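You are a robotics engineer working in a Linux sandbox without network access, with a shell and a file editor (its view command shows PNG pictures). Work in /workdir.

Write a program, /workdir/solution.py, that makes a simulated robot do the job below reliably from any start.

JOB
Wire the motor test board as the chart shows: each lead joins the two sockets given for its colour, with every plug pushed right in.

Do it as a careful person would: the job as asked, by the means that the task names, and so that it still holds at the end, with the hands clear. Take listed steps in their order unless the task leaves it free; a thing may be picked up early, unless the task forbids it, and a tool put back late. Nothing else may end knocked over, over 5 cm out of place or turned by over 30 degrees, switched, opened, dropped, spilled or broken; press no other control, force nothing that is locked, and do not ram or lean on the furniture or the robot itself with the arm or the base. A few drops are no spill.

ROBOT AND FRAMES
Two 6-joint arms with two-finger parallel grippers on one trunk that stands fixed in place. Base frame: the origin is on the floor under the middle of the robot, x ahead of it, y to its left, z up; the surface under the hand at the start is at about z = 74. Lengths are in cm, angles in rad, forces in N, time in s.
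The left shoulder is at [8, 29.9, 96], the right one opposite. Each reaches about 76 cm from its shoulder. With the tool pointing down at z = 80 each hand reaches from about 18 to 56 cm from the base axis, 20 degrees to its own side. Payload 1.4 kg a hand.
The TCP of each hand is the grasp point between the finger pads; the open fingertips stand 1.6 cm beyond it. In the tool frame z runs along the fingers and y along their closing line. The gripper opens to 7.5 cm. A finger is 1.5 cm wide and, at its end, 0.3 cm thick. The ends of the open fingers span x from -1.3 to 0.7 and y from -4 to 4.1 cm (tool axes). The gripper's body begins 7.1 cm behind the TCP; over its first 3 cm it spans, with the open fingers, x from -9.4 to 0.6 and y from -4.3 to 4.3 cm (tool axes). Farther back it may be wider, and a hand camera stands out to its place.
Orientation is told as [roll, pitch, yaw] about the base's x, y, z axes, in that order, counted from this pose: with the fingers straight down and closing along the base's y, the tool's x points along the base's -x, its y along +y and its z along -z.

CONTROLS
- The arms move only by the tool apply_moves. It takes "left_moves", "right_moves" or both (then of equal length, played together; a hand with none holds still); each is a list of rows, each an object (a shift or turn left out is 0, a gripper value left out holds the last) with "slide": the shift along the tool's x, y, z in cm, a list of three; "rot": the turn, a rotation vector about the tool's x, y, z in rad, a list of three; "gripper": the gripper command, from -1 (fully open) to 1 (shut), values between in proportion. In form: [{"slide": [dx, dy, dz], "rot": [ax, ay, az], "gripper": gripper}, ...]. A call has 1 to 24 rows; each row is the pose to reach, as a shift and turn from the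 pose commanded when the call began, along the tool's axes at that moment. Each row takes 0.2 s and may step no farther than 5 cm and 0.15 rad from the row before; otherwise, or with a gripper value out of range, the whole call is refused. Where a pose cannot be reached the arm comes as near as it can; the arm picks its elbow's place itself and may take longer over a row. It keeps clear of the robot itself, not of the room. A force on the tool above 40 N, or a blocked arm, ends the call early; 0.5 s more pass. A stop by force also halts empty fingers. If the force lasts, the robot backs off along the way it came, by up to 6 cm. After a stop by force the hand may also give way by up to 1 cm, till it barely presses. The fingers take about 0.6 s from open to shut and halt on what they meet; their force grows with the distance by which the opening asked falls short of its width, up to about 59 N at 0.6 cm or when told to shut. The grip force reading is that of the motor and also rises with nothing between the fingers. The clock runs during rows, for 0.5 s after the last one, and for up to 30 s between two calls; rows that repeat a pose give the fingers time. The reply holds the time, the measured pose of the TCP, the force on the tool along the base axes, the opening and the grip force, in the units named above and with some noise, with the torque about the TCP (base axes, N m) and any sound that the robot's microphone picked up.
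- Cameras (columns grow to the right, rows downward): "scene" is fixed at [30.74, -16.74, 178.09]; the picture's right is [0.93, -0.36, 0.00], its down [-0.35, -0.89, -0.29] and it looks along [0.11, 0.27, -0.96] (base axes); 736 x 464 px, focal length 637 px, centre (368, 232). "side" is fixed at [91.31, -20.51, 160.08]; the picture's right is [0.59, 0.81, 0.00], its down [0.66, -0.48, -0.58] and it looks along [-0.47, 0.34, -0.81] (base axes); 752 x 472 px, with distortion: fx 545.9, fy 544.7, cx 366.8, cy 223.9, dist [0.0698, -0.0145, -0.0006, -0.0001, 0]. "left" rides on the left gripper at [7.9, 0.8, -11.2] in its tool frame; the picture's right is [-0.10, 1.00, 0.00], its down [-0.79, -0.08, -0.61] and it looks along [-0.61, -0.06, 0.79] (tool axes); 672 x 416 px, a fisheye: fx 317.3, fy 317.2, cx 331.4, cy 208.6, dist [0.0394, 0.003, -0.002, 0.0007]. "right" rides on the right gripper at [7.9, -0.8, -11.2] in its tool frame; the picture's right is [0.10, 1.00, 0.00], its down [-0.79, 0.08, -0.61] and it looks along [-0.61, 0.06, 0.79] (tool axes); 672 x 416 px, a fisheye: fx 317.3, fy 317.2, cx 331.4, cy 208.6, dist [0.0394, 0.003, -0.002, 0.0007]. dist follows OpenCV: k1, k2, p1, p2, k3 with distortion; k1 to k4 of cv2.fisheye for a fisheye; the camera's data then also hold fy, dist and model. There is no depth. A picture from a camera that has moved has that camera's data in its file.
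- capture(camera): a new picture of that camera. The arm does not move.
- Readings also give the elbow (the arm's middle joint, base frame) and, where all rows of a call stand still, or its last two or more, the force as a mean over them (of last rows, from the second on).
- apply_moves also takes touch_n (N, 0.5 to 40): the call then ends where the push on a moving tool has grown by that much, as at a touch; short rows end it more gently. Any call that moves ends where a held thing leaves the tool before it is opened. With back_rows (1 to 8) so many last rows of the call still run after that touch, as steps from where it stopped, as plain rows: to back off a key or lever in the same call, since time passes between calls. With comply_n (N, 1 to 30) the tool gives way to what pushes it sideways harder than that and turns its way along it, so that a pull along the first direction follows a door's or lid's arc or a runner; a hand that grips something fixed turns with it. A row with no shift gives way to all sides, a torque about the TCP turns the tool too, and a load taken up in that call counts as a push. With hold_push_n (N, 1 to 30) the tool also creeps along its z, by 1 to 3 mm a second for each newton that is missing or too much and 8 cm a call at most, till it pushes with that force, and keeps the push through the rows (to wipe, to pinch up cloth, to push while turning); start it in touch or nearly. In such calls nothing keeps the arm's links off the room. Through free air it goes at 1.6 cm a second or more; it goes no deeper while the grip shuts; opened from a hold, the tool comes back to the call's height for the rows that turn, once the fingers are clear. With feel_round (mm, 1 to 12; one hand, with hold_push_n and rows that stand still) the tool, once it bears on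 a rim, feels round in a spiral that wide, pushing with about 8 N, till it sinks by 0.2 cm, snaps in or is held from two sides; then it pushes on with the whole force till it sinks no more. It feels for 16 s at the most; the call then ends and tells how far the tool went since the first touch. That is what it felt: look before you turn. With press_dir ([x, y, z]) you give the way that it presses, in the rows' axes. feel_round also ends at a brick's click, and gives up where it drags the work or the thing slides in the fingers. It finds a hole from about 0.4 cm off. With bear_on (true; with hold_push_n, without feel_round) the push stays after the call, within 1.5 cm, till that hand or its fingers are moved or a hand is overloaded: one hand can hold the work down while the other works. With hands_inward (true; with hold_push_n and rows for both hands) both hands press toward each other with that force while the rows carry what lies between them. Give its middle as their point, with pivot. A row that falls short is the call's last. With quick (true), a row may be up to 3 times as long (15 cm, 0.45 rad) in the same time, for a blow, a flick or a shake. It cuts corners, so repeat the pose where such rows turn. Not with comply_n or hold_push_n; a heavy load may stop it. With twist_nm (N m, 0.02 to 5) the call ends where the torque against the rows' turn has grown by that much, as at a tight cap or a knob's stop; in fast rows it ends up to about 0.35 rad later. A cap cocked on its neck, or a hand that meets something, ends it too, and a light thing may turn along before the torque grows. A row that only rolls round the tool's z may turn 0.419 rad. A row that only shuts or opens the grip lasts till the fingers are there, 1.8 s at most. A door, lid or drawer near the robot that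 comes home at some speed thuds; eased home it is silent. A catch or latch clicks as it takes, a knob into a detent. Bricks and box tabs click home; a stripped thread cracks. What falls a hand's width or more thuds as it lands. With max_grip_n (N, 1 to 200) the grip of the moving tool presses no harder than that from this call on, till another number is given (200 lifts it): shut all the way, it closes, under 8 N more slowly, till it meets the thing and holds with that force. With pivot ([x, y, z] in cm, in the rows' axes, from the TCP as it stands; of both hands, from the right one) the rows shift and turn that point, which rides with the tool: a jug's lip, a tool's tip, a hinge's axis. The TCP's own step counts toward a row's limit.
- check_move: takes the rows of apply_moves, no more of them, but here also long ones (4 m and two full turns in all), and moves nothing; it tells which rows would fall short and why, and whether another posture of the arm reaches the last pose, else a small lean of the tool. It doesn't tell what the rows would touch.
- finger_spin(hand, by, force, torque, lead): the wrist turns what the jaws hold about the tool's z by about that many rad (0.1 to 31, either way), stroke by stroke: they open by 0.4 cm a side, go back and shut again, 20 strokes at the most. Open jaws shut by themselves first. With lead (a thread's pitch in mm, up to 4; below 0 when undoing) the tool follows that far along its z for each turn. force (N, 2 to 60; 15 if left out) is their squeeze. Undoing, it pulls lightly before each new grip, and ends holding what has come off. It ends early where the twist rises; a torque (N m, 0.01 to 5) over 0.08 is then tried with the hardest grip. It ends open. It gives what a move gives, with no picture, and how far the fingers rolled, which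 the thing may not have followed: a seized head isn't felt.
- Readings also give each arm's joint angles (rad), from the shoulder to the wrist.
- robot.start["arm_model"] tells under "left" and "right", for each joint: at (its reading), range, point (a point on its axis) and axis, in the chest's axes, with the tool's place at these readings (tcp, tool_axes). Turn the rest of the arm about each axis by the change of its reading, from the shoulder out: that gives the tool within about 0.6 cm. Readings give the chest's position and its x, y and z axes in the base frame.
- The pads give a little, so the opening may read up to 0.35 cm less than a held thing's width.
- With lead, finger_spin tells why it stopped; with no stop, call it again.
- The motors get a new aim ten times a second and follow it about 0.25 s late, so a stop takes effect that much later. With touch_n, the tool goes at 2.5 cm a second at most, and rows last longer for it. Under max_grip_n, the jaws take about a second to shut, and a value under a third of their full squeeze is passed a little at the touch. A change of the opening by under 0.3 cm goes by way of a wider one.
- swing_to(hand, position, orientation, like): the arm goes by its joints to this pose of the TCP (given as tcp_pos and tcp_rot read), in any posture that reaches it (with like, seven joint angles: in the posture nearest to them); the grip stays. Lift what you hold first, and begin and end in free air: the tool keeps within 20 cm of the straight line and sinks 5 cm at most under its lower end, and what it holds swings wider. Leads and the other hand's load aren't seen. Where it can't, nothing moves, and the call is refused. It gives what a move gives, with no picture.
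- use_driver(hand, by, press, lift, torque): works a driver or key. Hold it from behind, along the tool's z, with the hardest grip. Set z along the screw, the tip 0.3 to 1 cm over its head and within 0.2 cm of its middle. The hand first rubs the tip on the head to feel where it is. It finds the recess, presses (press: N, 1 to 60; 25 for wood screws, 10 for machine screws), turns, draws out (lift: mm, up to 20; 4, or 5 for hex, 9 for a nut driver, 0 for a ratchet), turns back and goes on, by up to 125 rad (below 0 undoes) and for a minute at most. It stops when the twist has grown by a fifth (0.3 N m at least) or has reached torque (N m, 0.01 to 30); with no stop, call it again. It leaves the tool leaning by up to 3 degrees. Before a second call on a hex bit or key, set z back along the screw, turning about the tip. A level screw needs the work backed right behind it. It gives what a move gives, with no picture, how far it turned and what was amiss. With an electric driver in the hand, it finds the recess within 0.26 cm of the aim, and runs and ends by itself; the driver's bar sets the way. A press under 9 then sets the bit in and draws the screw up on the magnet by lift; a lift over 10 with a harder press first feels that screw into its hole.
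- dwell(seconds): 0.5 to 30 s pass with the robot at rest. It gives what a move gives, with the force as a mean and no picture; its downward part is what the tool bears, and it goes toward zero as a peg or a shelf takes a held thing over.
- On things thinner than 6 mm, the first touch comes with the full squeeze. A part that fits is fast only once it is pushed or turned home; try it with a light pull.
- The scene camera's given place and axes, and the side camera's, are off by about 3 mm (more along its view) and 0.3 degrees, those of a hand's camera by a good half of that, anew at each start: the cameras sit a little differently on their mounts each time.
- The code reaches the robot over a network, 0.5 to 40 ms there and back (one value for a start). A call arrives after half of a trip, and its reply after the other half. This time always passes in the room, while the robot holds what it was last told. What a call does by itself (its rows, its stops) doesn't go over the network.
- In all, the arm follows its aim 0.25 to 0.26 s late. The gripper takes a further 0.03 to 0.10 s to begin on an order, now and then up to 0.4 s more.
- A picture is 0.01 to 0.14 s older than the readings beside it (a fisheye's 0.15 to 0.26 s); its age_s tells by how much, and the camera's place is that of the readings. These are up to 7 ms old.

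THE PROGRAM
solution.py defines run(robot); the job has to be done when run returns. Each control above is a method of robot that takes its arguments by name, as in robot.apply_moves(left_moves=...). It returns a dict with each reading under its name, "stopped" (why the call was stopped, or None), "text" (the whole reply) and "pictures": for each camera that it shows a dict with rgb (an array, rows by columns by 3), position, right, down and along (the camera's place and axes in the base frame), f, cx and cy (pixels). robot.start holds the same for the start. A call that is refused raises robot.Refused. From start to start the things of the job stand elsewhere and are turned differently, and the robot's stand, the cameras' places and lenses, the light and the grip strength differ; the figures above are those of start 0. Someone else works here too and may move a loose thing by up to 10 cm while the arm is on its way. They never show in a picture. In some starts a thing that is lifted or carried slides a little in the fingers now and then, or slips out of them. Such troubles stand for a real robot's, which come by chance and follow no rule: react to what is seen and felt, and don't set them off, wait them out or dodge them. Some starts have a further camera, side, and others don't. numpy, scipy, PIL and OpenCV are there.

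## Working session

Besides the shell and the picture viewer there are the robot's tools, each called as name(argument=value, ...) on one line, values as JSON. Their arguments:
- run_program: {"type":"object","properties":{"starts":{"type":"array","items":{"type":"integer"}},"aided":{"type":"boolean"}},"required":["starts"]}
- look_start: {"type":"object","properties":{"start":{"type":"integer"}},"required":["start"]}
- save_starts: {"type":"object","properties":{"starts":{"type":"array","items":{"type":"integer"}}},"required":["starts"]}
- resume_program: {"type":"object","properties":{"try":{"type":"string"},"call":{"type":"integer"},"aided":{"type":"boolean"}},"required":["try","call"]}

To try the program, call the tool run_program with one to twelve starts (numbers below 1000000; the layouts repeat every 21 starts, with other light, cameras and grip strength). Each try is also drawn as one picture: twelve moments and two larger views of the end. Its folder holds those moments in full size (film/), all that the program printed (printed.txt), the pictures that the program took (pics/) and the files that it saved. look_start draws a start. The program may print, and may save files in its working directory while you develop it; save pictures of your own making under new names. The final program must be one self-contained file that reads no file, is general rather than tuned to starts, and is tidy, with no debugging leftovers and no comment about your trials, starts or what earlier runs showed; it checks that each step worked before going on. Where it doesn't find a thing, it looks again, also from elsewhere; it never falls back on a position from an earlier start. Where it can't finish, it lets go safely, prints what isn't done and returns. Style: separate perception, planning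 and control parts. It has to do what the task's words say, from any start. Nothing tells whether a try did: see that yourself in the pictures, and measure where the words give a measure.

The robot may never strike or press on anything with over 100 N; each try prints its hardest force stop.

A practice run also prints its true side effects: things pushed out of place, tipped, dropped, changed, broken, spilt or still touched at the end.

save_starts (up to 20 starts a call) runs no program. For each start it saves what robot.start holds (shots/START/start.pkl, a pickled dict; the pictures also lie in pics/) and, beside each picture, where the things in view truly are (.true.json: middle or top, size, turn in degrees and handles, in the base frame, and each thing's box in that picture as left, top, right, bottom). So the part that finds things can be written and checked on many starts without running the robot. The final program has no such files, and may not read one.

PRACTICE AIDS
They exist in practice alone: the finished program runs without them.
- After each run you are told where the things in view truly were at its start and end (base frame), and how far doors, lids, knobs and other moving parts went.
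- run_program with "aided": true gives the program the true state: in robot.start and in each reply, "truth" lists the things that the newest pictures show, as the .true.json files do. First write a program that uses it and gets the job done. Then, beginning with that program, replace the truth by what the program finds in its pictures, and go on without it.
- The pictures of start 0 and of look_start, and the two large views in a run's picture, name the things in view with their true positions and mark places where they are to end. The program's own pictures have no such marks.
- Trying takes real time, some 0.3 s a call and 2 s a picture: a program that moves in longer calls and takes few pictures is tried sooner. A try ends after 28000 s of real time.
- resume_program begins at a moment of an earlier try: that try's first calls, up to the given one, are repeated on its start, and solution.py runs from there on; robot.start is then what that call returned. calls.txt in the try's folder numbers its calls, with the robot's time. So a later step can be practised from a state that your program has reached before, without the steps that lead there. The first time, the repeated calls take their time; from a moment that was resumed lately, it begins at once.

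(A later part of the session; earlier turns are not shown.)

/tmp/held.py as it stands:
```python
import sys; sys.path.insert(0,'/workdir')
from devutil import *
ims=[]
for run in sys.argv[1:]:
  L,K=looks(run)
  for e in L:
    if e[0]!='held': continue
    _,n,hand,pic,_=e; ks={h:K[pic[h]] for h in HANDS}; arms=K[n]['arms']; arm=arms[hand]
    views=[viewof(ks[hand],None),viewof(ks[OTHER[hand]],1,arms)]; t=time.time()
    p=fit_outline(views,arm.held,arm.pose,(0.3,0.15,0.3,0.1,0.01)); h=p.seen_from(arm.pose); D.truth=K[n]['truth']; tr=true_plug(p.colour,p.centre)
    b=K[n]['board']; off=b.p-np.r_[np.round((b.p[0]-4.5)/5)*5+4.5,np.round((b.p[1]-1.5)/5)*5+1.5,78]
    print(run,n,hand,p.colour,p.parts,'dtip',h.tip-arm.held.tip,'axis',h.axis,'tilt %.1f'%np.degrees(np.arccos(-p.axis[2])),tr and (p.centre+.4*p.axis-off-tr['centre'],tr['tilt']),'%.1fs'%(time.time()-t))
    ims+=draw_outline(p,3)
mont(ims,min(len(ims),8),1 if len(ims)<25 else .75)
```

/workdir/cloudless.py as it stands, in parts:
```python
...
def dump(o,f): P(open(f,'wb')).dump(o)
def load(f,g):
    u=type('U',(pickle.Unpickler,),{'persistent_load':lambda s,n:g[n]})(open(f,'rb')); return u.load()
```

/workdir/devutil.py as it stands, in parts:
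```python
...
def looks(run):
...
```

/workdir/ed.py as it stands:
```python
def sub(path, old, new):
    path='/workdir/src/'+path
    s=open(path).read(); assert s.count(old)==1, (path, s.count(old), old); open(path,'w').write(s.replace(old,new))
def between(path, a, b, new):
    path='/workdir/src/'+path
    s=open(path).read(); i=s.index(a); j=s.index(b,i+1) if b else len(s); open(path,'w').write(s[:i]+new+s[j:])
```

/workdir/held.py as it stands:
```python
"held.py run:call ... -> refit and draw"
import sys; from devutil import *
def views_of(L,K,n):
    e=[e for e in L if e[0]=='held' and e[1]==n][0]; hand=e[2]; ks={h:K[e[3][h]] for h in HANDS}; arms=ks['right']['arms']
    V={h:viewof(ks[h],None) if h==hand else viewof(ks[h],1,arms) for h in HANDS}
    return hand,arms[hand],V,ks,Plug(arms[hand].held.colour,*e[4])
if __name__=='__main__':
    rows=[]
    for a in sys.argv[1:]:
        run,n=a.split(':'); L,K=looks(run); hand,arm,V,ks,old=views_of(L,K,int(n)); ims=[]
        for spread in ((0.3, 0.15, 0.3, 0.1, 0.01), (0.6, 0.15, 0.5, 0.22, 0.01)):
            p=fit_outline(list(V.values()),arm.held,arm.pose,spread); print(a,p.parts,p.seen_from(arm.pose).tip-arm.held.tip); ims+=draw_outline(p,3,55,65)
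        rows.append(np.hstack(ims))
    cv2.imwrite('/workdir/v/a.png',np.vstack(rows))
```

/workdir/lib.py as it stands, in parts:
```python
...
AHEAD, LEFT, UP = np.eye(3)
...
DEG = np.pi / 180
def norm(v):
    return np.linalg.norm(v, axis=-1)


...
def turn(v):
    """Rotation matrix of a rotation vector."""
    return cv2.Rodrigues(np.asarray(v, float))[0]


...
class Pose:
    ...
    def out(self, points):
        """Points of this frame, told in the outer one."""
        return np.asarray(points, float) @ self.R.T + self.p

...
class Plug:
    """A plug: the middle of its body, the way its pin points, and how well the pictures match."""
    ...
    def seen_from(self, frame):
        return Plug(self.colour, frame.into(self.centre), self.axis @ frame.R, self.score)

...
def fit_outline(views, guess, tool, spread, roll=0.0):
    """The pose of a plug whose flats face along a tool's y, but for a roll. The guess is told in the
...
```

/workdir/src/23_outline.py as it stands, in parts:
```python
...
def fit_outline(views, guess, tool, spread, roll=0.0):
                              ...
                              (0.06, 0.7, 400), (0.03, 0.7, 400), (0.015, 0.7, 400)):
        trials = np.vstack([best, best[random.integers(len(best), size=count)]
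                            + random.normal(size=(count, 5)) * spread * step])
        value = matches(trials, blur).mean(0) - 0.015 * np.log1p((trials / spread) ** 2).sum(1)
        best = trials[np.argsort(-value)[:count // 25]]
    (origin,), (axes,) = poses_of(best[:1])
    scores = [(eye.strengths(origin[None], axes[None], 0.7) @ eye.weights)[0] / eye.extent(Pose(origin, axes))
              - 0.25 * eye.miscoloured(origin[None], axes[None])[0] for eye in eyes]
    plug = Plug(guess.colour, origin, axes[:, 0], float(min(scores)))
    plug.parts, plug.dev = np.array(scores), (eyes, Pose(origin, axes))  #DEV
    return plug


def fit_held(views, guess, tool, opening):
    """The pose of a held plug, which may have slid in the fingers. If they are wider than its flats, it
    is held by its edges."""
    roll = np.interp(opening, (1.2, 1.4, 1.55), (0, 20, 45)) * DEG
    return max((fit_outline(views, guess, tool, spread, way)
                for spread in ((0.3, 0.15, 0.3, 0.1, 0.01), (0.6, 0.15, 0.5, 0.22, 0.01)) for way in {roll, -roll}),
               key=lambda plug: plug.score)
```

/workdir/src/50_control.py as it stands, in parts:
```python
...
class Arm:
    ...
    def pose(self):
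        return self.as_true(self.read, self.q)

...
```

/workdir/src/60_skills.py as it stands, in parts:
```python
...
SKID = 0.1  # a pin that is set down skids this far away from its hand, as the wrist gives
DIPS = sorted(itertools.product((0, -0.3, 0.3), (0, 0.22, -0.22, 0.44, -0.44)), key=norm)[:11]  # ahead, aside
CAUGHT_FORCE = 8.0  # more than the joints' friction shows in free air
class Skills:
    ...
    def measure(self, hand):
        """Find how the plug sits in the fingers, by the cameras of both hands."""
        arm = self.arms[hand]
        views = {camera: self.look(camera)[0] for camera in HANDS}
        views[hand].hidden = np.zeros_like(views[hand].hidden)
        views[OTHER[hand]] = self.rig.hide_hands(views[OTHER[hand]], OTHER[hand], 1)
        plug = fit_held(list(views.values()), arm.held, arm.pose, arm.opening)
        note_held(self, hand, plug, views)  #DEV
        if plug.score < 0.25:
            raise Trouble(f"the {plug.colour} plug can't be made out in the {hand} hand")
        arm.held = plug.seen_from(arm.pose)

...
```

View /workdir/v/a.png

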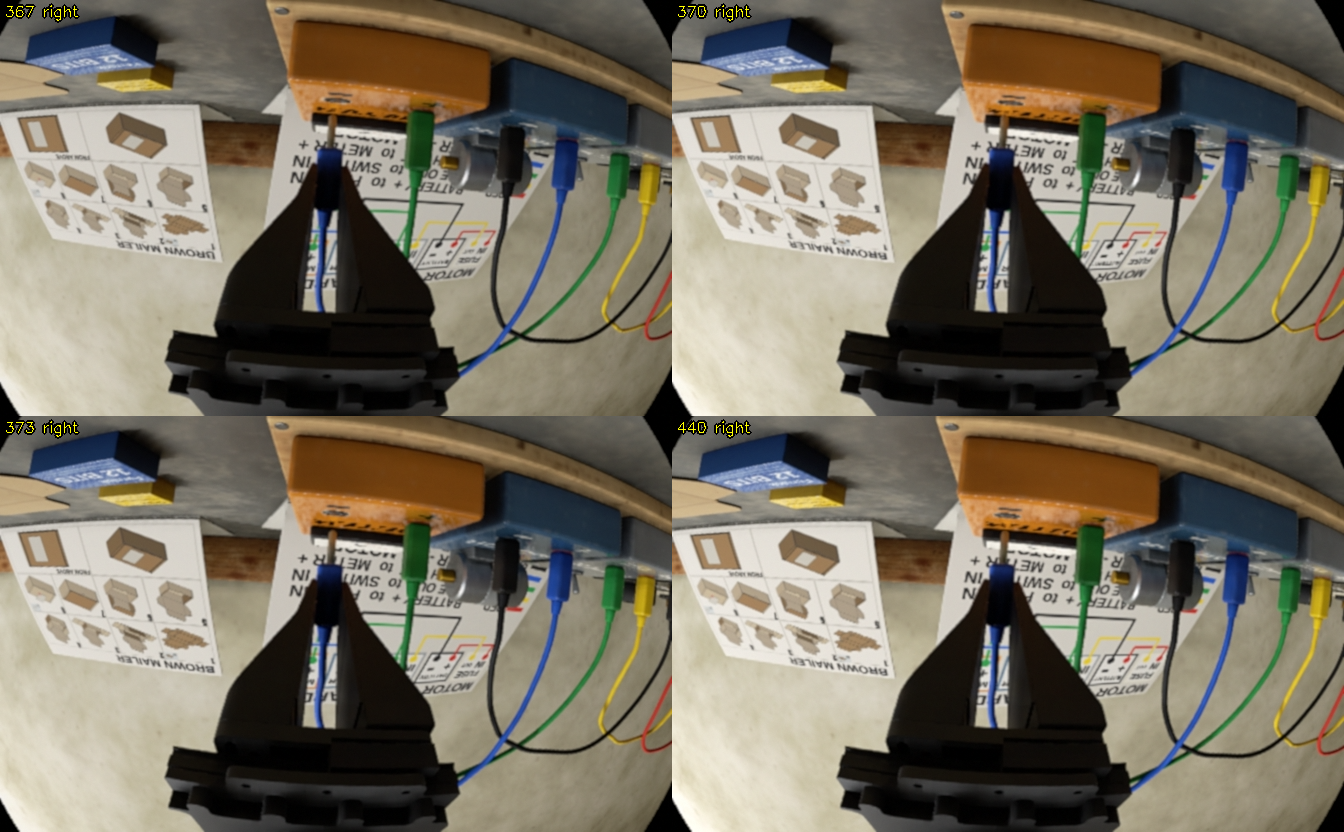

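```bash
cd /workdir; grep -B22 "SEAT 6 blue" runs/026_start78/notes.txt | grep "inhand\|held\|tip " | cut -c1-200; awk '/SEAT 0 red/{n++} /SEAT 2 red/{exit} n' runs/026_start73/notes.txt | grep -v " push " | cut -c1-200; grep "inhand left" runs/026_start78/notes.txt | tail -1 | cut -c1-200
```

```text
[308 t434 r670] held opening=1.13 centre=[-0.03 -0.05  1.36] axis=[ 0.86 -0.    0.51]
[312 t439 r683] inhand left s=0.5 parts=[0.53 0.5 ] dtip=[ 0.11 -0.06 -0.14] tip=[ 2.86 -0.06  2.73] pitch=23.33 tilt=6.85 truth=(array([ 0.3 , -0.54, -0.06]), 2)
[318 t446 r696] tip 6 est=[-0.16  0.05  0.64] truth=([54.1, -16.0, 81.3], 5)
[319 t447 r698] tip 6 est=[-0.05 -0.02  0.14] truth=([54.2, -16.1, 80.9], 5)
[258 t366 r577] SEAT 0 red truth=([54.5, 32.8, 79.1], 0)
[262 t374 r589] inhand right s=0.46 parts=[0.55 0.46] dtip=[ 0.05 -0.11 -0.22] tip=[ 2.92 -0.11  2.55] pitch=23.6 tilt=6.34 truth=(array([-0.26,  0.12, -0.02]), 1)
[270 t382 r602] look right doubt=1.2 n=8 d=[-0.18  0.09 -0.09] a=[ 0.03 -0.2   0.26]
[270 t382 r602] tip 2 est=[-0.31 -0.03  0.26] truth=([54.3, 23.3, 81.0], 4)
[273 t384 r606] look right doubt=1.2 n=8 d=[-0.09  0.    0.08] a=[ 0.15 -0.1   0.5 ]
[273 t384 r606] tip 2 est=[-0.14 -0.02  0.85] truth=([54.5, 23.3, 81.5], 5)
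[274 t386 r607] tip 2 est=[-0.16 -0.04  0.22] truth=([54.5, 23.3, 81.0], 5)
[279 t392 r614] tip 2 est=[-0.16  0.17  0.18] truth=([54.7, 23.3, 80.9], 5)
[284 t398 r623] tip 2 est=[-0.01 -0.28  0.2 ] truth=([54.8, 23.0, 80.9], 5)
[290 t405 r631] tip 2 est=[-0.43 -0.13  0.28] truth=([54.6, 22.9, 81.0], 4)
[297 t414 r640] tip 2 est=[0.18 0.05 0.2 ] truth=([54.9, 23.4, 81.0], 5)
[302 t420 r648] tip 2 est=[-0.38  0.1   0.21] truth=([54.6, 23.1, 80.9], 6)
[307 t427 r657] tip 2 est=[-0.31 -0.31  0.17] truth=([54.4, 23.0, 80.9], 5)
[312 t439 r683] inhand left s=0.5 parts=[0.53 0.5 ] dtip=[ 0.11 -0.06 -0.14] tip=[ 2.86 -0.06  2.73] pitch=23.33 tilt=6.85 truth=(array([ 0.3 , -0.54, -0.06]), 2)
```

```bash
cd /workdir; python3 held.py 026_start78:312 026_start73:262 024_start74:124 2>&1 | tail -7; grep "inhand right" runs/024_start74/notes.txt | cut -c1-60
```

```text
026_start78:312 [0.526 0.503] [ 0.109 -0.056 -0.139]
026_start78:312 [0.527 0.501] [ 0.107 -0.049 -0.144]
026_start73:262 [0.546 0.461] [-0.076 -0.101 -0.042]
026_start73:262 [0.546 0.462] [ 0.048 -0.106 -0.218]
024_start74:124 [0.478 0.483] [-0.239  0.014  0.144]
024_start74:124 [0.478 0.483] [-0.257  0.02   0.159]
[54 t79 r139] inhand right s=0.49 parts=[0.66 0.49] dtip=[ 0
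[124 t178 r280] inhand right s=0.48 parts=[0.48 0.48] dtip=[
[192 t276 r416] inhand right s=0.48 parts=[0.54 0.48] dtip=[
[259 t370 r555] inhand right s=0.51 parts=[0.71 0.51] dtip=[
[348 t504 r736] inhand right s=0.48 parts=[0.71 0.48] dtip=[
```

View /workdir/v/a.png

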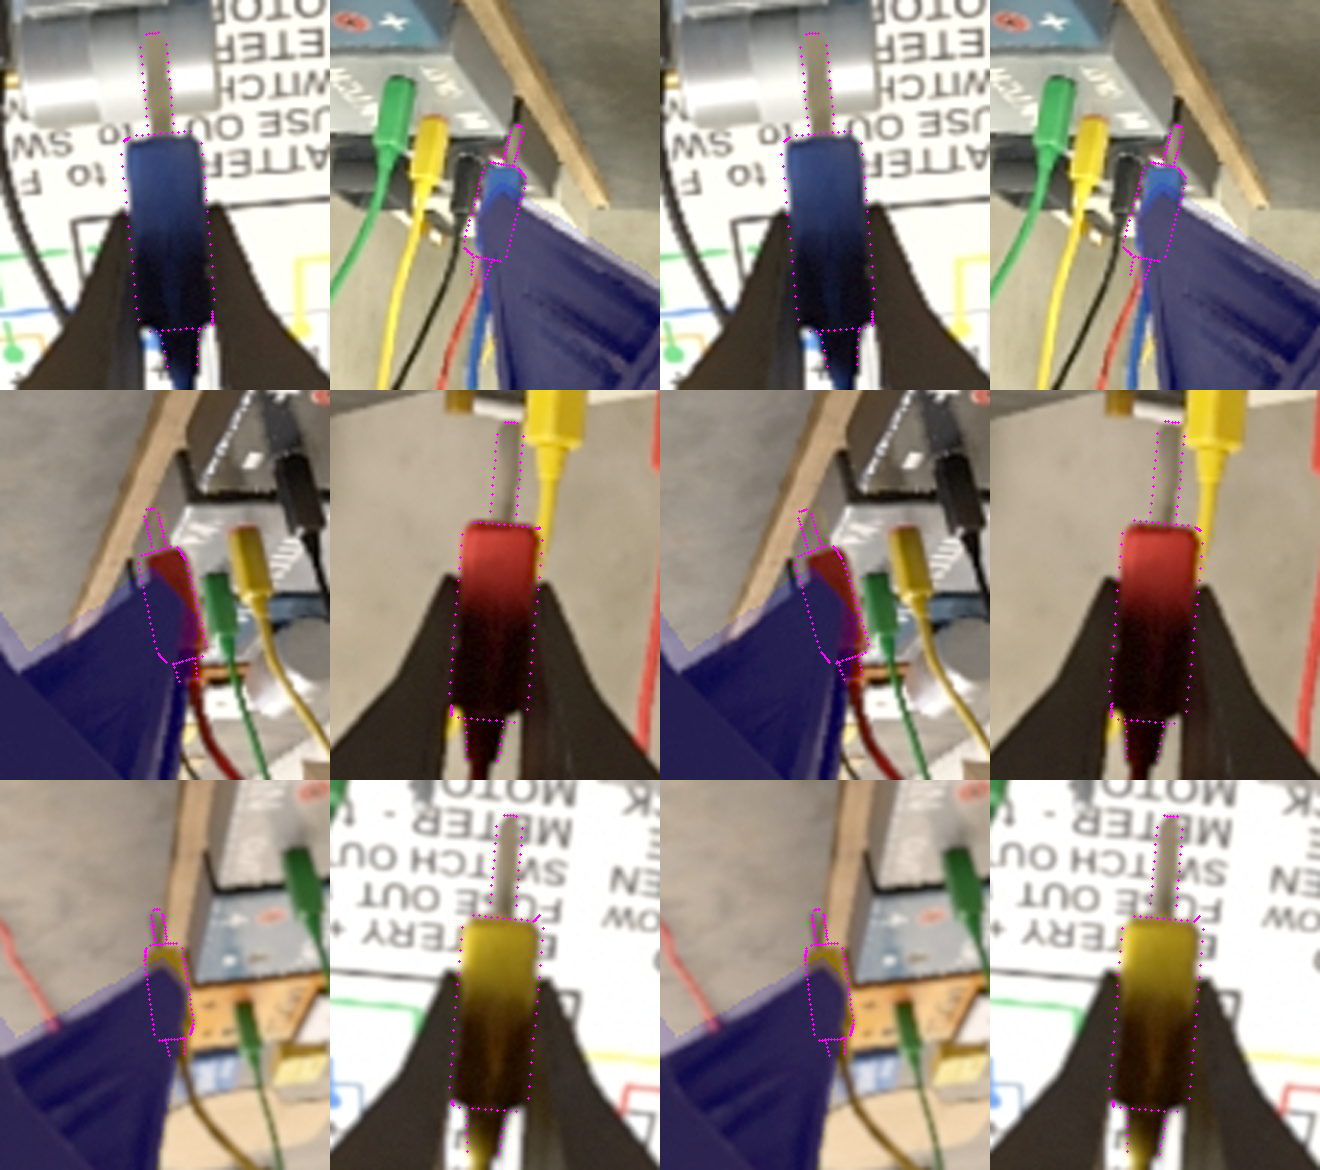

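```bash
cd /workdir; cat > /tmp/h1.py <<'E'
import sys; sys.path.insert(0,'/workdir')
from held import *
part=int(sys.argv[1]); out=[]; rng=np.random.default_rng(part)
runs=[os.path.basename(d) for d in sorted(glob.glob('/workdir/runs/02[46]*'))][part::2]
for run in runs:
    L,K=looks(run)
    for e in L:
        if e[0]!='held': continue
        hand,arm,V,ks,old=views_of(L,K,e[1]); V=list(V.values()); g=arm.held
        tr=min([t for t in ks['right']['truth'] if t['name']==g.colour+' plug'],key=lambda t:norm(np.array(t['centre'])-arm.pose.p))
        row=dict(run=run,n=e[1],tt=tr['tilt'])
        def fit(g,s):
            p=fit_outline(V,g,arm.pose,s); h=p.seen_from(arm.pose); return p.parts.mean(),h.tip,np.degrees(np.arctan2(h.axis[2],h.axis[0])),np.degrees(np.arccos(-p.axis[2]))
        T=(0.25,0.15,0.2,0.012,0.01)
        row['g']=np.degrees(np.arctan2(g.axis[2],g.axis[0]))
        row['tight']=fit(g,T); row['mid']=fit(g,(0.3,0.15,0.3,0.1,0.01))
        for a in (5,10):
            R=turn(rng.choice((-1,1))*a*DEG*LEFT); row[a]=fit(Plug(g.colour,R@g.centre,R@g.axis),T)
        out.append(row)
pickle.dump(out,open(f'/tmp/h1_{part}.pkl','wb'))
E
(python3 /tmp/h1.py 0 & python3 /tmp/h1.py 1; wait) 2>&1 | tail -5; python3 - <<'E'
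import pickle,numpy as np
np.set_printoptions(precision=3,suppress=True,linewidth=200)
R=pickle.load(open('/tmp/h1_0.pkl','rb'))+pickle.load(open('/tmp/h1_1.pkl','rb')); print(len(R))
q=(5,25,50,75,90,97,100)
for k in ('tight',5,10):
    print(k,'gain',np.percentile([r['mid'][0]-r[k][0] for r in R],q),'dpitch',np.percentile([abs(r['mid'][2]-r[k][2]) for r in R],q))
for k in ('tight','mid'): print(k,'|tilt-truth|',np.percentile([abs(r[k][3]-r['tt']) for r in R],q))
for r in R:
    if abs(r['mid'][2]-r['tight'][2])>2.2: print(r['run'],r['n'],'true',r['tt'],'tight %.1f mid %.1f gain %.3f'%(r['tight'][3],r['mid'][3],r['mid'][0]-r['tight'][0]),r['mid'][1]-r['tight'][1])
E
```

```text
85
tight gain [-0.006 -0.001  0.001  0.003  0.007  0.014  0.028] dpitch [0.042 0.339 0.629 0.959 1.486 2.364 6.401]
5 gain [-0.001  0.026  0.05   0.066  0.077  0.099  0.122] dpitch [2.913 3.832 4.506 5.413 6.063 7.026 7.639]
10 gain [0.051 0.085 0.108 0.137 0.157 0.175 0.177] dpitch [ 8.359  9.235  9.794 10.614 11.22  12.341 16.476]
tight |tilt-truth| [0.238 0.42  0.616 0.928 1.41  2.305 2.454]
mid |tilt-truth| [0.072 0.223 0.574 0.801 1.284 1.504 4.845]
024_start71 116 true 2 tight 0.7 mid 3.0 gain -0.009 [-0.017  0.005 -0.075]
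024_start75 369 true 3 tight 0.7 mid 3.1 gain 0.006 [ 0.04   0.007 -0.058]
024_start74 124 true 1 tight 0.7 mid 2.6 gain 0.028 [-0.047 -0.006  0.051]
026_start78 312 true 2 tight 0.6 mid 6.8 gain -0.015 [ 0.05  -0.005 -0.198]
```

```bash
cd /workdir; python3 - <<'E'
from ed import *
sub('23_outline.py','float(min(scores)))','float(np.prod(np.maximum(scores, 0)) ** (1 / len(scores))))')
between('23_outline.py','def fit_held(',None,'''def fit_held(views, guess, tool, opening):
    """The pose of a held plug. It counts as having slid in the fingers where that fits clearly better.
    If they are wider than its flats, it is held by its edges."""
    roll = np.interp(opening, (1.2, 1.4, 1.55), (0, 20, 45)) * DEG
    cases = (((0.25, 0.15, 0.2, 0.012, 0.01), 0.0), ((0.3, 0.15, 0.3, 0.1, 0.01), 0.03),
             ((0.6, 0.15, 0.5, 0.22, 0.01), 0.035))
    fits = [(fit_outline(views, guess, tool, spread, way), handicap)
            for spread, handicap in cases for way in {roll, -roll}]
    return max(fits, key=lambda fit: fit[0].score - fit[1])[0]
''')
sub('60_skills.py','plug.score < 0.25','plug.score < 0.28')
sub('60_skills.py','DIPS = sorted(itertools.product((0, -0.3, 0.3), (0, 0.22, -0.22, 0.44, -0.44)), key=norm)[:11]  # ahead, aside',
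'''# Where the pin is tried, ahead and aside; a camera is the less sure of how far off the socket is.
DIPS = sorted(itertools.product((0, -0.3, 0.3, 0.6, -0.6), (0, 0.22, -0.22)),
              key=lambda spot: np.hypot(spot[0], 1.5 * spot[1]))''')
E
python3 build.py; cat src/20_view.py src/22_plugs.py src/25_chart.py
```

```text
2184 lines


# ----------------------------------------------------------------------------------------------
# Perception: cameras
# ----------------------------------------------------------------------------------------------

class View:
    """A picture with its camera's pose and lens."""

    _ray_tables = {}

    def __init__(self, picture):
        axes = np.array([picture["right"], picture["down"], picture["along"]]).T
        self.pose = Pose(picture["position"], orthonormal(axes))
        self.focal = np.array([picture["f"], picture.get("fy", picture["f"])])
        self.centre = np.array([picture["cx"], picture["cy"]])
        self.fisheye = picture.get("model") == "fisheye"
        self.dist = np.array(picture.get("dist", np.zeros(5)), float)
        self.rgb = np.ascontiguousarray(picture["rgb"])
        self.hidden = np.zeros(self.rgb.shape[:2], bool)  # where the robot is in the way

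    def at(self, pose):
        view = copy.copy(self)
        view.pose = pose
        return view

    def project(self, points):
        x, y, z = np.moveaxis(self.pose.into(points), -1, 0)
        k = self.dist
        if self.fisheye:
            r = np.hypot(x, y) + 1e-9
            t = np.minimum(np.arctan2(r, z), 1.7)
            s = t * t
            gain = t * (1 + s * (k[0] + s * (k[1] + s * (k[2] + s * k[3])))) / r
            return np.stack([x * gain, y * gain], -1) * self.focal + self.centre
        z = np.maximum(z, 1e-3)
        x, y = x / z, y / z
        s = np.minimum(x * x + y * y, 1.5)
        gain = 1 + s * (k[0] + s * (k[1] + s * k[4]))
        return np.stack([x * gain + 2 * k[2] * x * y + k[3] * (s + 2 * x * x),
                         y * gain + 2 * k[3] * x * y + k[2] * (s + 2 * y * y)],
                        -1) * self.focal + self.centre

    def rays(self, pixels):
        m = np.asarray(pixels, float).reshape(-1, 1, 2)
        K = np.array([[self.focal[0], 0, self.centre[0]], [0, self.focal[1], self.centre[1]],
                      [0, 0, 1]])
        flat = (cv2.fisheye.undistortPoints if self.fisheye else cv2.undistortPoints)(m, K, self.dist)
        return unit(np.c_[flat[:, 0], np.ones(len(m))]) @ self.pose.R.T

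    def fine_rays(self):
        """The rays through a grid twice as fine as the pixels, in the camera's axes."""
        key = (*self.focal, *self.centre)
        if key not in self._ray_tables:
            height, width = self.rgb.shape[:2]
            grid = np.dstack(np.meshgrid(np.arange(2 * width), np.arange(2 * height))) / 2 - 0.25
            rays = self.rays(grid) @ self.pose.R
            self._ray_tables[key] = rays.reshape(2 * height, 2 * width, 3).astype(np.float32)
        return self._ray_tables[key]

    def hide(self, corners, margin=3):
        """Mark the convex body with these corners as being in the way."""
        corners = np.asarray(corners)
        pairs = corners[:, None] + (corners - corners[:, None]) * np.array([0, 0.25, 0.5])[:, None, None, None]
        ahead = pairs.reshape(-1, 3)[self.pose.into(pairs.reshape(-1, 3))[:, 2] > 0.3]
        if len(ahead):
            hull = cv2.convexHull(np.clip(self.project(ahead), -3000, 3000).astype(np.int32))
            cover = self.hidden.astype(np.uint8)
            cv2.fillConvexPoly(cover, hull, 1)
            cv2.polylines(cover, [hull], True, 1, 2 * margin)
            self.hidden = cover > 0

    def on_level(self, pixels, z):
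        rays = self.rays(pixels)
        return self.pose.p + rays * ((z - self.pose.p[2]) / rays[:, 2:])

    def sample(self, points, image=None):
        """The picture (or an image of its size) at a two-dimensional array of points."""
        uv = self.project(points).astype(np.float32)
        return cv2.remap(self.rgb if image is None else image, uv, None, cv2.INTER_LINEAR)


# ----------------------------------------------------------------------------------------------
# Perception: plugs
# ----------------------------------------------------------------------------------------------

# For each coloured lead: hue, its tolerance (degrees) and the saturation at which it begins.
HUES = {"red": (4, 15, 0.2), "yellow": (54, 13, 0.3), "green": (130, 45, 0.13), "blue": (224, 17, 0.15)}
COLOURS = (*HUES, "black")


def ramp(x, low, high):
    return np.clip((x - low) / (high - low), 0, 1)


def unlike(rgb, colour):
    """For each pixel, how plainly it isn't of a plug of this colour (0 to 1); a dark one may be of any."""
    hue, saturation, value = cv2.split(cv2.cvtColor(rgb.astype(np.float32), cv2.COLOR_RGB2HSV))
    if colour == "black":
        return np.maximum(ramp(saturation * value, 35, 60), ramp(value, 130, 180))
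    middle, width, least = HUES[colour]
    like = np.exp(-(((hue - middle + 180) % 360 - 180) / (width + 6)) ** 4) * ramp(saturation, least, least + 0.15)
    return (1 - like) * ramp(value, 45, 75)


@dataclass
class Plug:
    """A plug: the middle of its body, the way its pin points, and how well the pictures match."""
    colour: str
    centre: np.ndarray
    axis: np.ndarray
    score: float = 0.0

    @property
    def tip(self):
        return self.centre + PIN_TIP * self.axis

    @property
    def tail(self):
        return self.centre - (BODY_LENGTH / 2 + SLEEVE_LENGTH) * self.axis

    def corners(self):
        """Of a box round its body, then of one round its pin and its sleeve."""
        frame = Pose(self.centre, tool_axes(self.axis, LEFT + 0.01 * AHEAD))
        signs = np.array(list(itertools.product((1, -1), repeat=3)))
        return (frame.out(signs * (BODY_WIDTH, BODY_WIDTH, BODY_LENGTH) / 2), frame.out(signs * (0.2, 0.2, PIN_TIP)))

    def seen_from(self, frame):
        return Plug(self.colour, frame.into(self.centre), self.axis @ frame.R, self.score)

    def carried_by(self, frame):
        return Plug(self.colour, frame.out(self.centre), frame.R @ self.axis, self.score)


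class Evidence:
    """For each pixel of a view, how much it looks like each lead and like a bright pin (0 to 1)."""

    def __init__(self, view, distance):
        self.view, self.maps, self._votes = view, {}, {}
        scale = view.focal[0] / distance  # pixels a cm
        rgb = view.rgb.astype(np.float32)
        hue, saturation, value = cv2.split(cv2.cvtColor(rgb, cv2.COLOR_RGB2HSV))
        chroma, coloured = saturation * value, 0
        near = np.ones((2 * int(0.35 * scale) + 1,) * 2)
        for colour, (middle, width, least) in HUES.items():
            like = np.exp(-(((hue - middle + 180) % 360 - 180) / width) ** 4) \
                * ramp(chroma / (value + 12), least, least + 0.15)
            strength = like * chroma
            self.maps[colour] = ramp(strength / (cv2.dilate(strength, near) + 6), 0.15, 0.7)
            coloured = np.maximum(coloured, like)
        plain = 1 - cv2.dilate(coloured, np.ones((3, 3)))
        ratio = self._against_ground(rgb, plain * ~view.hidden, scale)
        lighter, cooler = ratio.mean(axis=2), cv2.GaussianBlur(ratio[..., 2] - ratio[..., 0], (0, 0), 0.7)
        self.maps["black"] = np.maximum(ramp(-lighter, 0.08, 0.45), ramp(cooler, 0.04, 0.12)) * plain
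        self.maps["pin"] = ramp(lighter, 0.05, 0.45) * plain

    @staticmethod
    def _against_ground(rgb, usable, scale):
        """The logarithm of each pixel over the ground round it."""
        size, level = rgb.shape[1::-1], np.log(rgb + 8)
        weight = usable
        for layer, tolerance in ((level.mean(axis=2) - 4.2, 0.15), (level[..., 2] - level[..., 0], 0.08)):
            coded = np.clip(128 + 80 * layer[::4, ::4], 0, 255).astype(np.uint8)
            usual = (cv2.resize(cv2.medianBlur(coded, 2 * int(scale) + 1), size) - 127.5) / 80
            weight = weight * np.exp(-((layer - usual) / tolerance) ** 2)
        weight = (weight + 1e-3).astype(np.float32)[..., None]
        small = cv2.resize(np.dstack([level * weight, weight]), None, fx=0.25, fy=0.25, interpolation=cv2.INTER_AREA)
        ground = cv2.resize(cv2.GaussianBlur(small, (0, 0), 0.4 * scale), size)
        return level - ground[..., :3] / ground[..., 3:]

    def votes(self, colour):
        """Three layers: for (0.5) or against (-0.5) the lead, the same for a pin, and in view."""
        if colour not in self._votes:
            layers = np.dstack([self.maps[colour] - 0.5, self.maps["pin"] - 0.5, np.ones_like(self.maps["pin"])])
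            self._votes[colour] = (layers * ~self.view.hidden[..., None]).astype(np.float32)
        return self._votes[colour]


def edge_weights(outline, blur, where):
    """Weights just inside (adding up to 1) and just outside (to -1) of a signed distance's zero."""
    w = -outline * np.exp(-0.5 * (outline / blur) ** 2) * where
    return np.where(w > 0, w / w[w > 0].sum(), -w / w[w < 0].sum()).astype(np.float32)


def plug_parts(along, across):
    """Weights over a plug's picture for its two sides, front, shoulders, tail and pin."""
    end, off = BODY_LENGTH / 2, np.abs(across)
    flank, within = off - BODY_WIDTH / 2 - 0.05, np.abs(along) < end - 0.1
    return np.array([
        edge_weights(flank, 0.3, within & (across > 0.15)),
        edge_weights(flank, 0.3, within & (across < -0.15)),
        edge_weights(along - end, 0.4, off < 0.6),
        edge_weights(-along - end, 0.35, (off > 0.4) & (off < 0.65)),
        edge_weights(off - np.interp(along, (-2.6, -1.5), (0.26, 0.45)), 0.3, (along < -1.7) & (along > -3.5)),
        edge_weights(off - 0.24, 0.25, (along > end + 0.3) & (along < PIN_TIP))])


class PlugEye:
    """Finds plugs and fits their poses to several views at once."""

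    ALONG, ACROSS = np.arange(-3.4, 3.3, 0.2), np.arange(-1.4, 1.41, 0.175)
    SHARES = np.array([0.22, 0.22, 0.22, 0.08, 0.13, 0.13])  # of the parts, in a plug's score
    STEP = 0.2  # cm a pixel, of the plan in which plugs are sought

    def __init__(self):
        self.parts = plug_parts(*np.meshgrid(self.ALONG, self.ACROSS, indexing="ij")).reshape(6, -1).T
        u, v = np.meshgrid(*[np.arange(-19, 20) * self.STEP] * 2, indexing="ij")
        self.yaws = np.arange(32) * np.pi / 16
        self.filters = [plug_parts(u * np.cos(a) + v * np.sin(a), v * np.cos(a) - u * np.sin(a))
                        * self.SHARES[:, None, None].astype(np.float32) for a in self.yaws]

    def scores(self, evidence, colour, centres, axes):
        """For each pose and part, how well one view bears it out (1 at best) and how much of it is
        in view."""
        view = evidence.view
        sight = unit(centres - view.pose.p)
        side = cross(axes, sight)
        slant = np.minimum(np.abs((axes * sight).sum(1)) / (norm(side) + 1e-6), 1.5)
        along = self.ALONG + 0.5 * slant[:, None] * np.interp(
            self.ALONG, (-2.6, -1.5, 1.5, 3.1), (0, -1, 1, 0))
        spine = view.project(centres[:, None] + along[..., None] * axes[:, None])
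        rib = (view.project(centres + 0.5 * unit(side)) - view.project(centres - 0.5 * unit(side)))
        uv = (spine[:, :, None] + self.ACROSS[:, None] * rib[:, None, None]).reshape(len(centres), -1, 2)
        votes = cv2.remap(evidence.votes(colour), uv.astype(np.float32), None, cv2.INTER_LINEAR)
        return (np.c_[votes[..., 0] @ self.parts[:, :5], votes[..., 1] @ self.parts[:, 5]],
                votes[..., 2] @ np.abs(self.parts) / 2)

    def _joint(self, evidences, colour, centres, axes):
        """Sharper views count for more."""
        total, seen = 0, 0
        for evidence in evidences:
            weight = min(evidence.view.focal[0] / norm(centres[0] - evidence.view.pose.p), 16) ** 2
            score, part = self.scores(evidence, colour, centres, axes)
            total, seen = total + weight * score, seen + weight * part
        return total, seen

    def fit(self, evidences, colour, poses_of, spread, cost=None, rounds=9, tries=90):
        """The best plug among those that poses_of makes of small numbers, of about this spread."""
        random = np.random.default_rng(0)
        middle, scatter = np.zeros(len(spread)), np.diag(np.square(spread, dtype=float))
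        scale = max(self._joint(evidences, colour, *poses_of(middle[None]))[1][0] @ self.SHARES, 30.0)
        for _ in range(rounds):
            trials = random.multivariate_normal(middle, scatter, tries)
            centres, axes = poses_of(trials)
            value = self._joint(evidences, colour, centres, axes)[0] @ self.SHARES / scale
            value = value - (cost(centres, axes) if cost else 0)
            best = trials[np.argsort(-value)[:tries // 6]]
            middle, scatter = best.mean(0), 0.3 * scatter + 0.9 * np.cov(best.T)
        centres, axes = poses_of(middle[None])
        total, seen = self._joint(evidences, colour, centres, axes)
        parts = total[0] / np.maximum(seen[0], 30.0)
        plug = Plug(colour, centres[0], axes[0], float(parts @ self.SHARES + parts[[0, 1, 2, 4]].min()) / 2)
        plug.parts = parts  #DEV
        return plug

    def refine(self, evidences, plug, reach=0.25, rise=0.25):
        """A loose plug's pose near a guess; where the views leave it open, it lies level and low."""
        side = unit(cross(UP, plug.axis))

        def poses_of(x):
            return plug.centre + x[:, :3], unit(plug.axis + x[:, 3:4] * side + x[:, 4:] * cross(plug.axis, side))

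        def cost(centres, axes):
            lift = centres[:, 2] - LYING_Z
            sunk = np.maximum(np.abs(axes[:, 2]) * BODY_LENGTH / 2 - lift, 0)
            return 0.04 * np.minimum(np.abs(lift), 1) + 0.15 * np.abs(axes[:, 2]) + 0.5 * sunk
        return self.fit(evidences, plug.colour, poses_of, [reach, reach, rise, 0.12, 0.4 * rise], cost)

    def plan(self, evidences, colour, points):
        """The views' mean votes at a grid of points."""
        total = sum(evidence.view.sample(points, evidence.votes(colour))
                    * (evidence.view.focal[0] / norm(points - evidence.view.pose.p)[..., None]) ** 2
                    for evidence in evidences)
        return (total[..., :2] / np.maximum(total[..., 2:], 10)).astype(np.float32)

    def search(self, evidences, colour, frame, low, high, count):
        """The likeliest plugs in a rectangle of a level frame, at its height."""
        x, y = np.meshgrid(np.arange(low[0], high[0], self.STEP), np.arange(low[1], high[1], self.STEP),
                           indexing="ij")
        points = frame.out(np.dstack([x, y, 0 * x]))
        plan = self.plan(evidences, colour, points)
        responses = np.array([cv2.filter2D(plan[..., 0], -1, f[:5].sum(0)) + cv2.filter2D(plan[..., 1], -1, f[5])
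                              for f in self.filters])
        best, found = responses.max(axis=0), []
        for _ in range(count):
            i, j = np.unravel_index(best.argmax(), best.shape)
            if best[i, j] < 0.17:
                break
            axis = frame.R @ heading(self.yaws[responses[:, i, j].argmax()])
            found.append(max((self.refine(evidences, Plug(colour, points[i, j], way)) for way in (axis, -axis)),
                             key=lambda plug: plug.score))
            best[norm(points - points[i, j]) < 2.2] = 0
        found.sort(key=lambda plug: -plug.score)
        return [plug for i, plug in enumerate(found)
                if plug.score > 0.25 and all(norm(plug.centre - other.centre) > 2.0 for other in found[:i])]


# ----------------------------------------------------------------------------------------------
# Perception: the chart
# ----------------------------------------------------------------------------------------------

class ChartEye:
    """Reads the chart's diagram. In it a row of dots stands for the sockets, pair by pair as on the
    board, and each dot has the colour of the lead that goes there."""

    MIDDLE, TILT = np.array([25.7, 0, 14.0]), 32 * DEG  # roughly, of the row on its easel; board frame
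    STEP = 0.15  # cm a pixel, of the chart's flat picture

    def read(self, view, board):
        """For each colour its two sockets, the left one first; or None."""
        middle = board.out(self.MIDDLE)
        for yaw, farther in itertools.product((0, 18, -18, 34, -34), (0, 6, -5, 13, 22)):
            ink = self._ink(view, Pose(middle + farther * unit(middle - view.pose.p), turn(yaw * DEG * UP) @ board.R))
            dots = self._dots(ink)
            for first, last in itertools.permutations(dots, 2):
                row = self._row(dots, first, last)
                colours = [self._colour(ink[v - 1:v + 2, u - 1:u + 2].mean((0, 1))) for v, u in row]
                if all(colours.count(colour) == 2 for colour in COLOURS):
                    return {colour: tuple(i for i, c in enumerate(colours) if c == colour) for colour in COLOURS}
        return None

    def _ink(self, view, easel):
        """The chart laid flat: the logarithm of the paper over each pixel."""
        down, right = np.meshgrid(np.arange(-20, 20, self.STEP), np.arange(-40, 40, self.STEP), indexing="ij")
        slope = np.sin(self.TILT) * AHEAD + np.cos(self.TILT) * UP
        flat = view.sample(easel.out(-down[..., None] * slope - right[..., None] * LEFT))
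        level = cv2.GaussianBlur(np.log(flat.astype(np.float32) + 10), (0, 0), 0.7)
        return cv2.blur(cv2.dilate(level, np.ones((21, 21))), (15, 15)) - level

    def _dots(self, ink):
        """Rows and columns of the round spots of ink that have paper nearly all round them."""
        radius = np.hypot(*np.mgrid[-9:10, -9:10]) * self.STEP
        ring = ((radius > 0.85) & (radius < 1.25)).astype(np.float32)
        strength = ink.max(axis=2)
        marked = ramp(strength / (cv2.dilate(strength, np.ones((9, 9))) + 0.3), 0.25, 0.6)
        score = cv2.erode(marked, (radius < 0.35).astype(np.uint8)) - 1.5 * cv2.filter2D(marked, -1, ring / ring.sum())
        score = cv2.GaussianBlur(score, (0, 0), 1.0)
        score[[0, -1]] = score[:, [0, -1]] = 0
        return np.argwhere((score > 0.15) & (score == cv2.dilate(score, np.ones((11, 11)))))

    def _row(self, dots, first, last):
        """The dots from one to another on its right, if they are ten and stand in pairs."""
        if last[1] - first[1] < 22 / self.STEP:
            return []
        way = unit(last - first)
        along, off = (dots - first) @ way, (dots - first) @ (way[1], -way[0])
        inside = np.flatnonzero((np.abs(off) < 0.5 / self.STEP) & (along > -1) & (along < norm(last - first) + 1))
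        inside = inside[np.argsort(along[inside])]
        gaps = np.diff(along[inside])
        paired = len(inside) == 10 and gaps[::2].max() < gaps[1::2].min() and gaps.max() < 2 * gaps.min()
        return dots[inside] if paired else []

    @staticmethod
    def _colour(ink):
        hue, saturation, _ = cv2.cvtColor(np.exp(-ink).astype(np.float32)[None, None], cv2.COLOR_RGB2HSV)[0, 0]
        if saturation < 0.35 or ink.min() > 1.1:
            return "black"
        return min(HUES, key=lambda colour: abs((hue - HUES[colour][0] + 180) % 360 - 180))
```

run_program(starts=[86,88,89,90], aided=true)

```text
start 86: the program ran to its end; ended at 527 s after 381 calls; force stops 0; side effects: none; picture: runs/027_start86/film.png
truly, at the start (base frame, cm): blue test lead middle [29.7, 3.1, 74.3]; blue plug middle [27.8, 22.1, 74.6], turned -82.0 degrees; blue plug middle [31.5, -15.8, 74.6], turned -142.0 degrees; red test lead middle [38.7, -7.4, 74.3]; red plug middle [41.2, 11.3, 74.6], turned 41.0 degrees; red plug middle [37.2, -26.2, 74.6], turned 62.0 degrees; black test lead middle [40.2, 3.9, 74.4]; black plug middle [39.8, 22.9, 74.6], turned -56.0 degrees; black plug middle [39.8, -15.1, 74.6], turned -160.0 degrees; yellow test lead middle [43.3, 1.0, 74.3]; yellow plug middle [42.6, 20.0, 74.6], turned 24.0 degrees; yellow plug middle [43.8, -18.0, 74.6], turned 169.0 degrees; green test lead middle [46.4, 0.1, 74.3]; green plug middle [45.8, 19.0, 74.6], turned -60.0 degrees; green plug middle [46.7, -18.9, 74.6], turned -91.0 degrees; toggle switch middle [60.5, 1.5, 79.3], turned to -18.0 degrees (shut -18.0, open 18.0)
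truly, at the end (base frame, cm): blue test lead middle [56.1, -13.2, 89.0]; blue plug middle [54.5, -6.0, 79.1], turned 179.0 degrees; blue plug middle [54.5, -19.8, 79.1], turned -1.0 degrees; red test lead middle [55.8, 17.7, 89.3]; red plug middle [54.5, 22.8, 79.1], turned -180.0 degrees; red plug middle [54.5, 13.2, 79.1], turned 0.0 degrees; black test lead middle [55.9, -0.8, 88.3]; black plug middle [54.5, 9.0, 79.1], turned 180.0 degrees; black plug middle [54.5, -10.2, 79.1], turned 0.0 degrees; yellow test lead middle [56.1, 10.9, 88.8]; yellow plug middle [54.5, 18.6, 79.1], turned -180.0 degrees; yellow plug middle [54.5, 3.6, 79.1], turned 0.0 degrees; green test lead middle [57.8, -8.3, 88.0]; green plug middle [54.5, -0.6, 79.1], turned 179.0 degrees; green plug middle [54.5, -15.6, 79.1], turned 0.0 degrees; toggle switch middle [60.5, 1.5, 79.3], turned to -18.0 degrees (shut -18.0, open 18.0)
truly, parts that move: toggle switch turns from -18 (shut) to 18 (open) degrees: -18 at the start, -18 to -18 on the way, -18 at the end; brown mailer left inner wall turns from 90 (shut) to 0 (open) degrees: 0 at the start, 0 to 0 on the way, 0 at the end
Chart: red joins FUSE IN and BATTERY +
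Chart: yellow joins FUSE OUT and SWITCH IN
Chart: green joins SWITCH OUT and METER +
Chart: blue joins MOTOR + and METER -
Chart: black joins BATTERY - and MOTOR -
All five leads are wired.

start 88: the program ran to its end; ended at 565 s after 406 calls; force stops 0; side effects: none; picture: runs/027_start88/film.png
truly, at the start (base frame, cm): blue test lead middle [23.1, -2.0, 74.3]; blue plug middle [23.1, 17.0, 74.6], turned -88.0 degrees; blue plug middle [22.9, -21.0, 74.6], turned -148.0 degrees; red test lead middle [29.4, 3.4, 74.3]; red plug middle [27.7, 22.3, 74.6], turned 3.0 degrees; red plug middle [30.9, -15.5, 74.6], turned -157.0 degrees; black test lead middle [35.2, -4.9, 74.3]; black plug middle [35.4, 14.1, 74.6], turned -63.0 degrees; black plug middle [34.8, -23.9, 74.6], turned -93.0 degrees; yellow test lead middle [39.9, -3.4, 74.3]; yellow plug middle [40.1, 15.6, 74.6], turned 18.0 degrees; yellow plug middle [39.5, -22.4, 74.6], turned 167.0 degrees; green test lead middle [43.1, 6.3, 74.3]; green plug middle [43.2, 25.3, 74.6], turned -62.0 degrees; green plug middle [42.7, -12.7, 74.6], turned -93.0 degrees; toggle switch middle [55.5, 6.5, 79.3], turned to -18.0 degrees (shut -18.0, open 18.0)
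truly, at the end (base frame, cm): blue test lead middle [50.7, -8.0, 89.1]; blue plug middle [49.5, -1.0, 79.1], turned 179.0 degrees; blue plug middle [49.5, -14.8, 79.1], turned 0.0 degrees; red test lead middle [50.8, 22.8, 89.2]; red plug middle [49.5, 27.8, 79.1], turned 179.0 degrees; red plug middle [49.5, 18.2, 79.1], turned 11.0 degrees; black test lead middle [50.7, 4.2, 88.4]; black plug middle [49.5, 14.0, 79.1], turned 180.0 degrees; black plug middle [49.5, -5.2, 79.1], turned -1.0 degrees; yellow test lead middle [51.3, 15.9, 88.7]; yellow plug middle [49.5, 23.6, 79.1], turned 180.0 degrees; yellow plug middle [49.5, 8.6, 79.1], turned 0.0 degrees; green test lead middle [50.8, -3.5, 88.9]; green plug middle [49.5, 4.4, 79.1], turned 179.0 degrees; green plug middle [49.5, -10.6, 79.1], turned 1.0 degrees; toggle switch middle [55.5, 6.5, 79.3], turned to -18.0 degrees (shut -18.0, open 18.0)
truly, parts that move: toggle switch turns from -18 (shut) to 18 (open) degrees: -18 at the start, -18 to -18 on the way, -18 at the end; brown mailer left inner wall turns from 90 (shut) to 0 (open) degrees: 0 at the start, 0 to 0 on the way, 0 at the end
Chart: red joins FUSE IN and BATTERY +
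Chart: yellow joins FUSE OUT and SWITCH IN
Chart: green joins SWITCH OUT and METER +
Chart: blue joins MOTOR + and METER -
Chart: black joins BATTERY - and MOTOR -
All five leads are wired.

start 89: the program ran to its end; ended at 540 s after 387 calls; force stops 0; side effects: none; picture: runs/027_start89/film.png
truly, at the start (base frame, cm): blue test lead middle [32.4, -8.1, 74.4]; blue plug middle [28.5, 10.4, 74.6], turned -121.0 degrees; blue plug middle [35.1, -26.9, 74.6], turned -50.0 degrees; red test lead middle [32.1, 0.0, 74.3]; red plug middle [28.7, 18.2, 74.6], turned 39.0 degrees; red plug middle [30.8, -18.8, 74.6], turned -72.0 degrees; black test lead middle [37.4, 2.0, 74.3]; black plug middle [37.3, 21.0, 74.6], turned -62.0 degrees; black plug middle [37.3, -17.0, 74.6], turned -92.0 degrees; yellow test lead middle [41.5, -1.6, 74.3]; yellow plug middle [41.8, 17.4, 74.6], turned 18.0 degrees; yellow plug middle [40.9, -20.6, 74.6], turned 167.0 degrees; green test lead middle [46.6, -6.2, 74.3]; green plug middle [47.6, 12.8, 74.6], turned -65.0 degrees; green plug middle [45.4, -25.2, 74.6], turned -95.0 degrees; brown mailer left inner wall middle [41.3, -38.1, 74.1], turned to 0.0 degrees (shut 90.0, open 0.0)
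truly, at the end (base frame, cm): blue test lead middle [56.1, -13.1, 89.0]; blue plug middle [54.5, -6.0, 79.1], turned 180.0 degrees; blue plug middle [54.5, -19.8, 79.1], turned -1.0 degrees; red test lead middle [55.7, 17.6, 89.3]; red plug middle [54.5, 22.8, 79.1], turned 180.0 degrees; red plug middle [54.5, 13.2, 79.1], turned 2.0 degrees; black test lead middle [55.8, -0.7, 88.4]; black plug middle [54.5, 9.0, 79.1], turned 180.0 degrees; black plug middle [54.5, -10.2, 79.1], turned -1.0 degrees; yellow test lead middle [56.0, 11.0, 88.9]; yellow plug middle [54.5, 18.6, 79.1], turned 180.0 degrees; yellow plug middle [54.5, 3.6, 79.1], turned 0.0 degrees; green test lead middle [57.8, -8.2, 88.0]; green plug middle [54.5, -0.6, 79.1], turned 179.0 degrees; green plug middle [54.5, -15.6, 79.1], turned 0.0 degrees; toggle switch middle [60.5, 1.5, 79.3], turned to -18.0 degrees (shut -18.0, open 18.0)
truly, parts that move: brown mailer left inner wall turns from 90 (shut) to 0 (open) degrees: 0 at the start, 0 to 0 on the way, 0 at the end; toggle switch turns from -18 (shut) to 18 (open) degrees: -18 at the start, -18 to -18 on the way, -18 at the end
Chart: red joins FUSE IN and BATTERY +
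Chart: yellow joins FUSE OUT and SWITCH IN
Chart: green joins SWITCH OUT and METER +
Chart: blue joins MOTOR + and METER -
Chart: black joins BATTERY - and MOTOR -
All five leads are wired.

start 90: the program ran to its end; ended at 947 s after 452 calls; force stops 0; side effects: none; picture: runs/027_start90/film.png
truly, at the start (base frame, cm): blue test lead middle [28.1, -14.7, 74.4]; blue plug middle [24.1, 3.7, 74.6], turned 99.0 degrees; blue plug middle [35.2, -32.3, 74.6], turned -82.0 degrees; red test lead middle [26.4, -11.6, 74.3]; red plug middle [28.4, 7.3, 74.6], turned -7.0 degrees; red plug middle [24.4, -30.4, 74.6], turned -40.0 degrees; black test lead middle [30.7, -11.0, 74.4]; black plug middle [32.1, 8.0, 74.6], turned -98.0 degrees; black plug middle [27.0, -29.5, 74.6], turned 73.0 degrees; yellow test lead middle [34.4, 0.5, 74.3]; yellow plug middle [32.0, 19.3, 74.6], turned 22.0 degrees; yellow plug middle [36.3, -18.4, 74.6], turned 108.0 degrees; green test lead middle [38.2, -0.1, 74.3]; green plug middle [35.6, 18.7, 74.6], turned -54.0 degrees; green plug middle [40.5, -19.0, 74.6], turned -85.0 degrees; toggle switch middle [55.5, -3.5, 79.3], turned to -18.0 degrees (shut -18.0, open 18.0)
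truly, at the end (base frame, cm): blue test lead middle [48.5, -19.4, 80.3]; blue plug middle [49.5, -11.0, 79.1], turned 180.0 degrees; blue plug middle [49.5, -24.8, 79.1], turned -1.0 degrees; red test lead middle [50.7, 12.7, 89.3]; red plug middle [49.5, 17.8, 79.1], turned 180.0 degrees; red plug middle [49.5, 8.2, 79.1], turned 0.0 degrees; black test lead middle [42.4, -16.2, 75.5]; black plug middle [36.6, -1.5, 74.6], turned -155.0 degrees; black plug middle [32.1, -27.3, 74.7], turned 17.0 degrees; yellow test lead middle [51.1, 5.9, 88.8]; yellow plug middle [49.5, 13.6, 79.1], turned 180.0 degrees; yellow plug middle [49.5, -1.4, 79.1], turned 0.0 degrees; green test lead middle [50.8, -13.3, 88.9]; green plug middle [49.5, -5.6, 79.1], turned -180.0 degrees; green plug middle [49.5, -20.6, 79.1], turned 0.0 degrees; brown mailer left inner wall middle [36.3, -43.1, 74.1], turned to 0.0 degrees (shut 90.0, open 0.0)
truly, parts that move: toggle switch turns from -18 (shut) to 18 (open) degrees: -18 at the start, -18 to -18 on the way, -18 at the end; brown mailer left inner wall turns from 90 (shut) to 0 (open) degrees: 0 at the start, 0 to 0 on the way, 0 at the end
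Chart: red joins FUSE IN and BATTERY +
Chart: yellow joins FUSE OUT and SWITCH IN
Chart: green joins SWITCH OUT and METER +
Chart: blue joins MOTOR + and METER -
Chart: black joins BATTERY - and MOTOR -
Setback: no lead was found that a hand can take
Setback: no lead was found that a hand can take
Setback: no lead was found that a hand can take
Setback: no lead was found that a hand can take
Setback: no lead was found that a hand can take
Setback: no lead was found that a hand can take
Setback: no lead was found that a hand can take
Setback: no lead was found that a hand can take
Setback: no lead was found that a hand can take
Setback: no lead was found that a hand can take
Setback: no lead was found that a hand can take
Setback: no lead was found that a hand can take
Setback: no lead was found that a hand can take
Setback: no lead was found that a hand can take
Giving up: there were too many setbacks
Not wired: black
```

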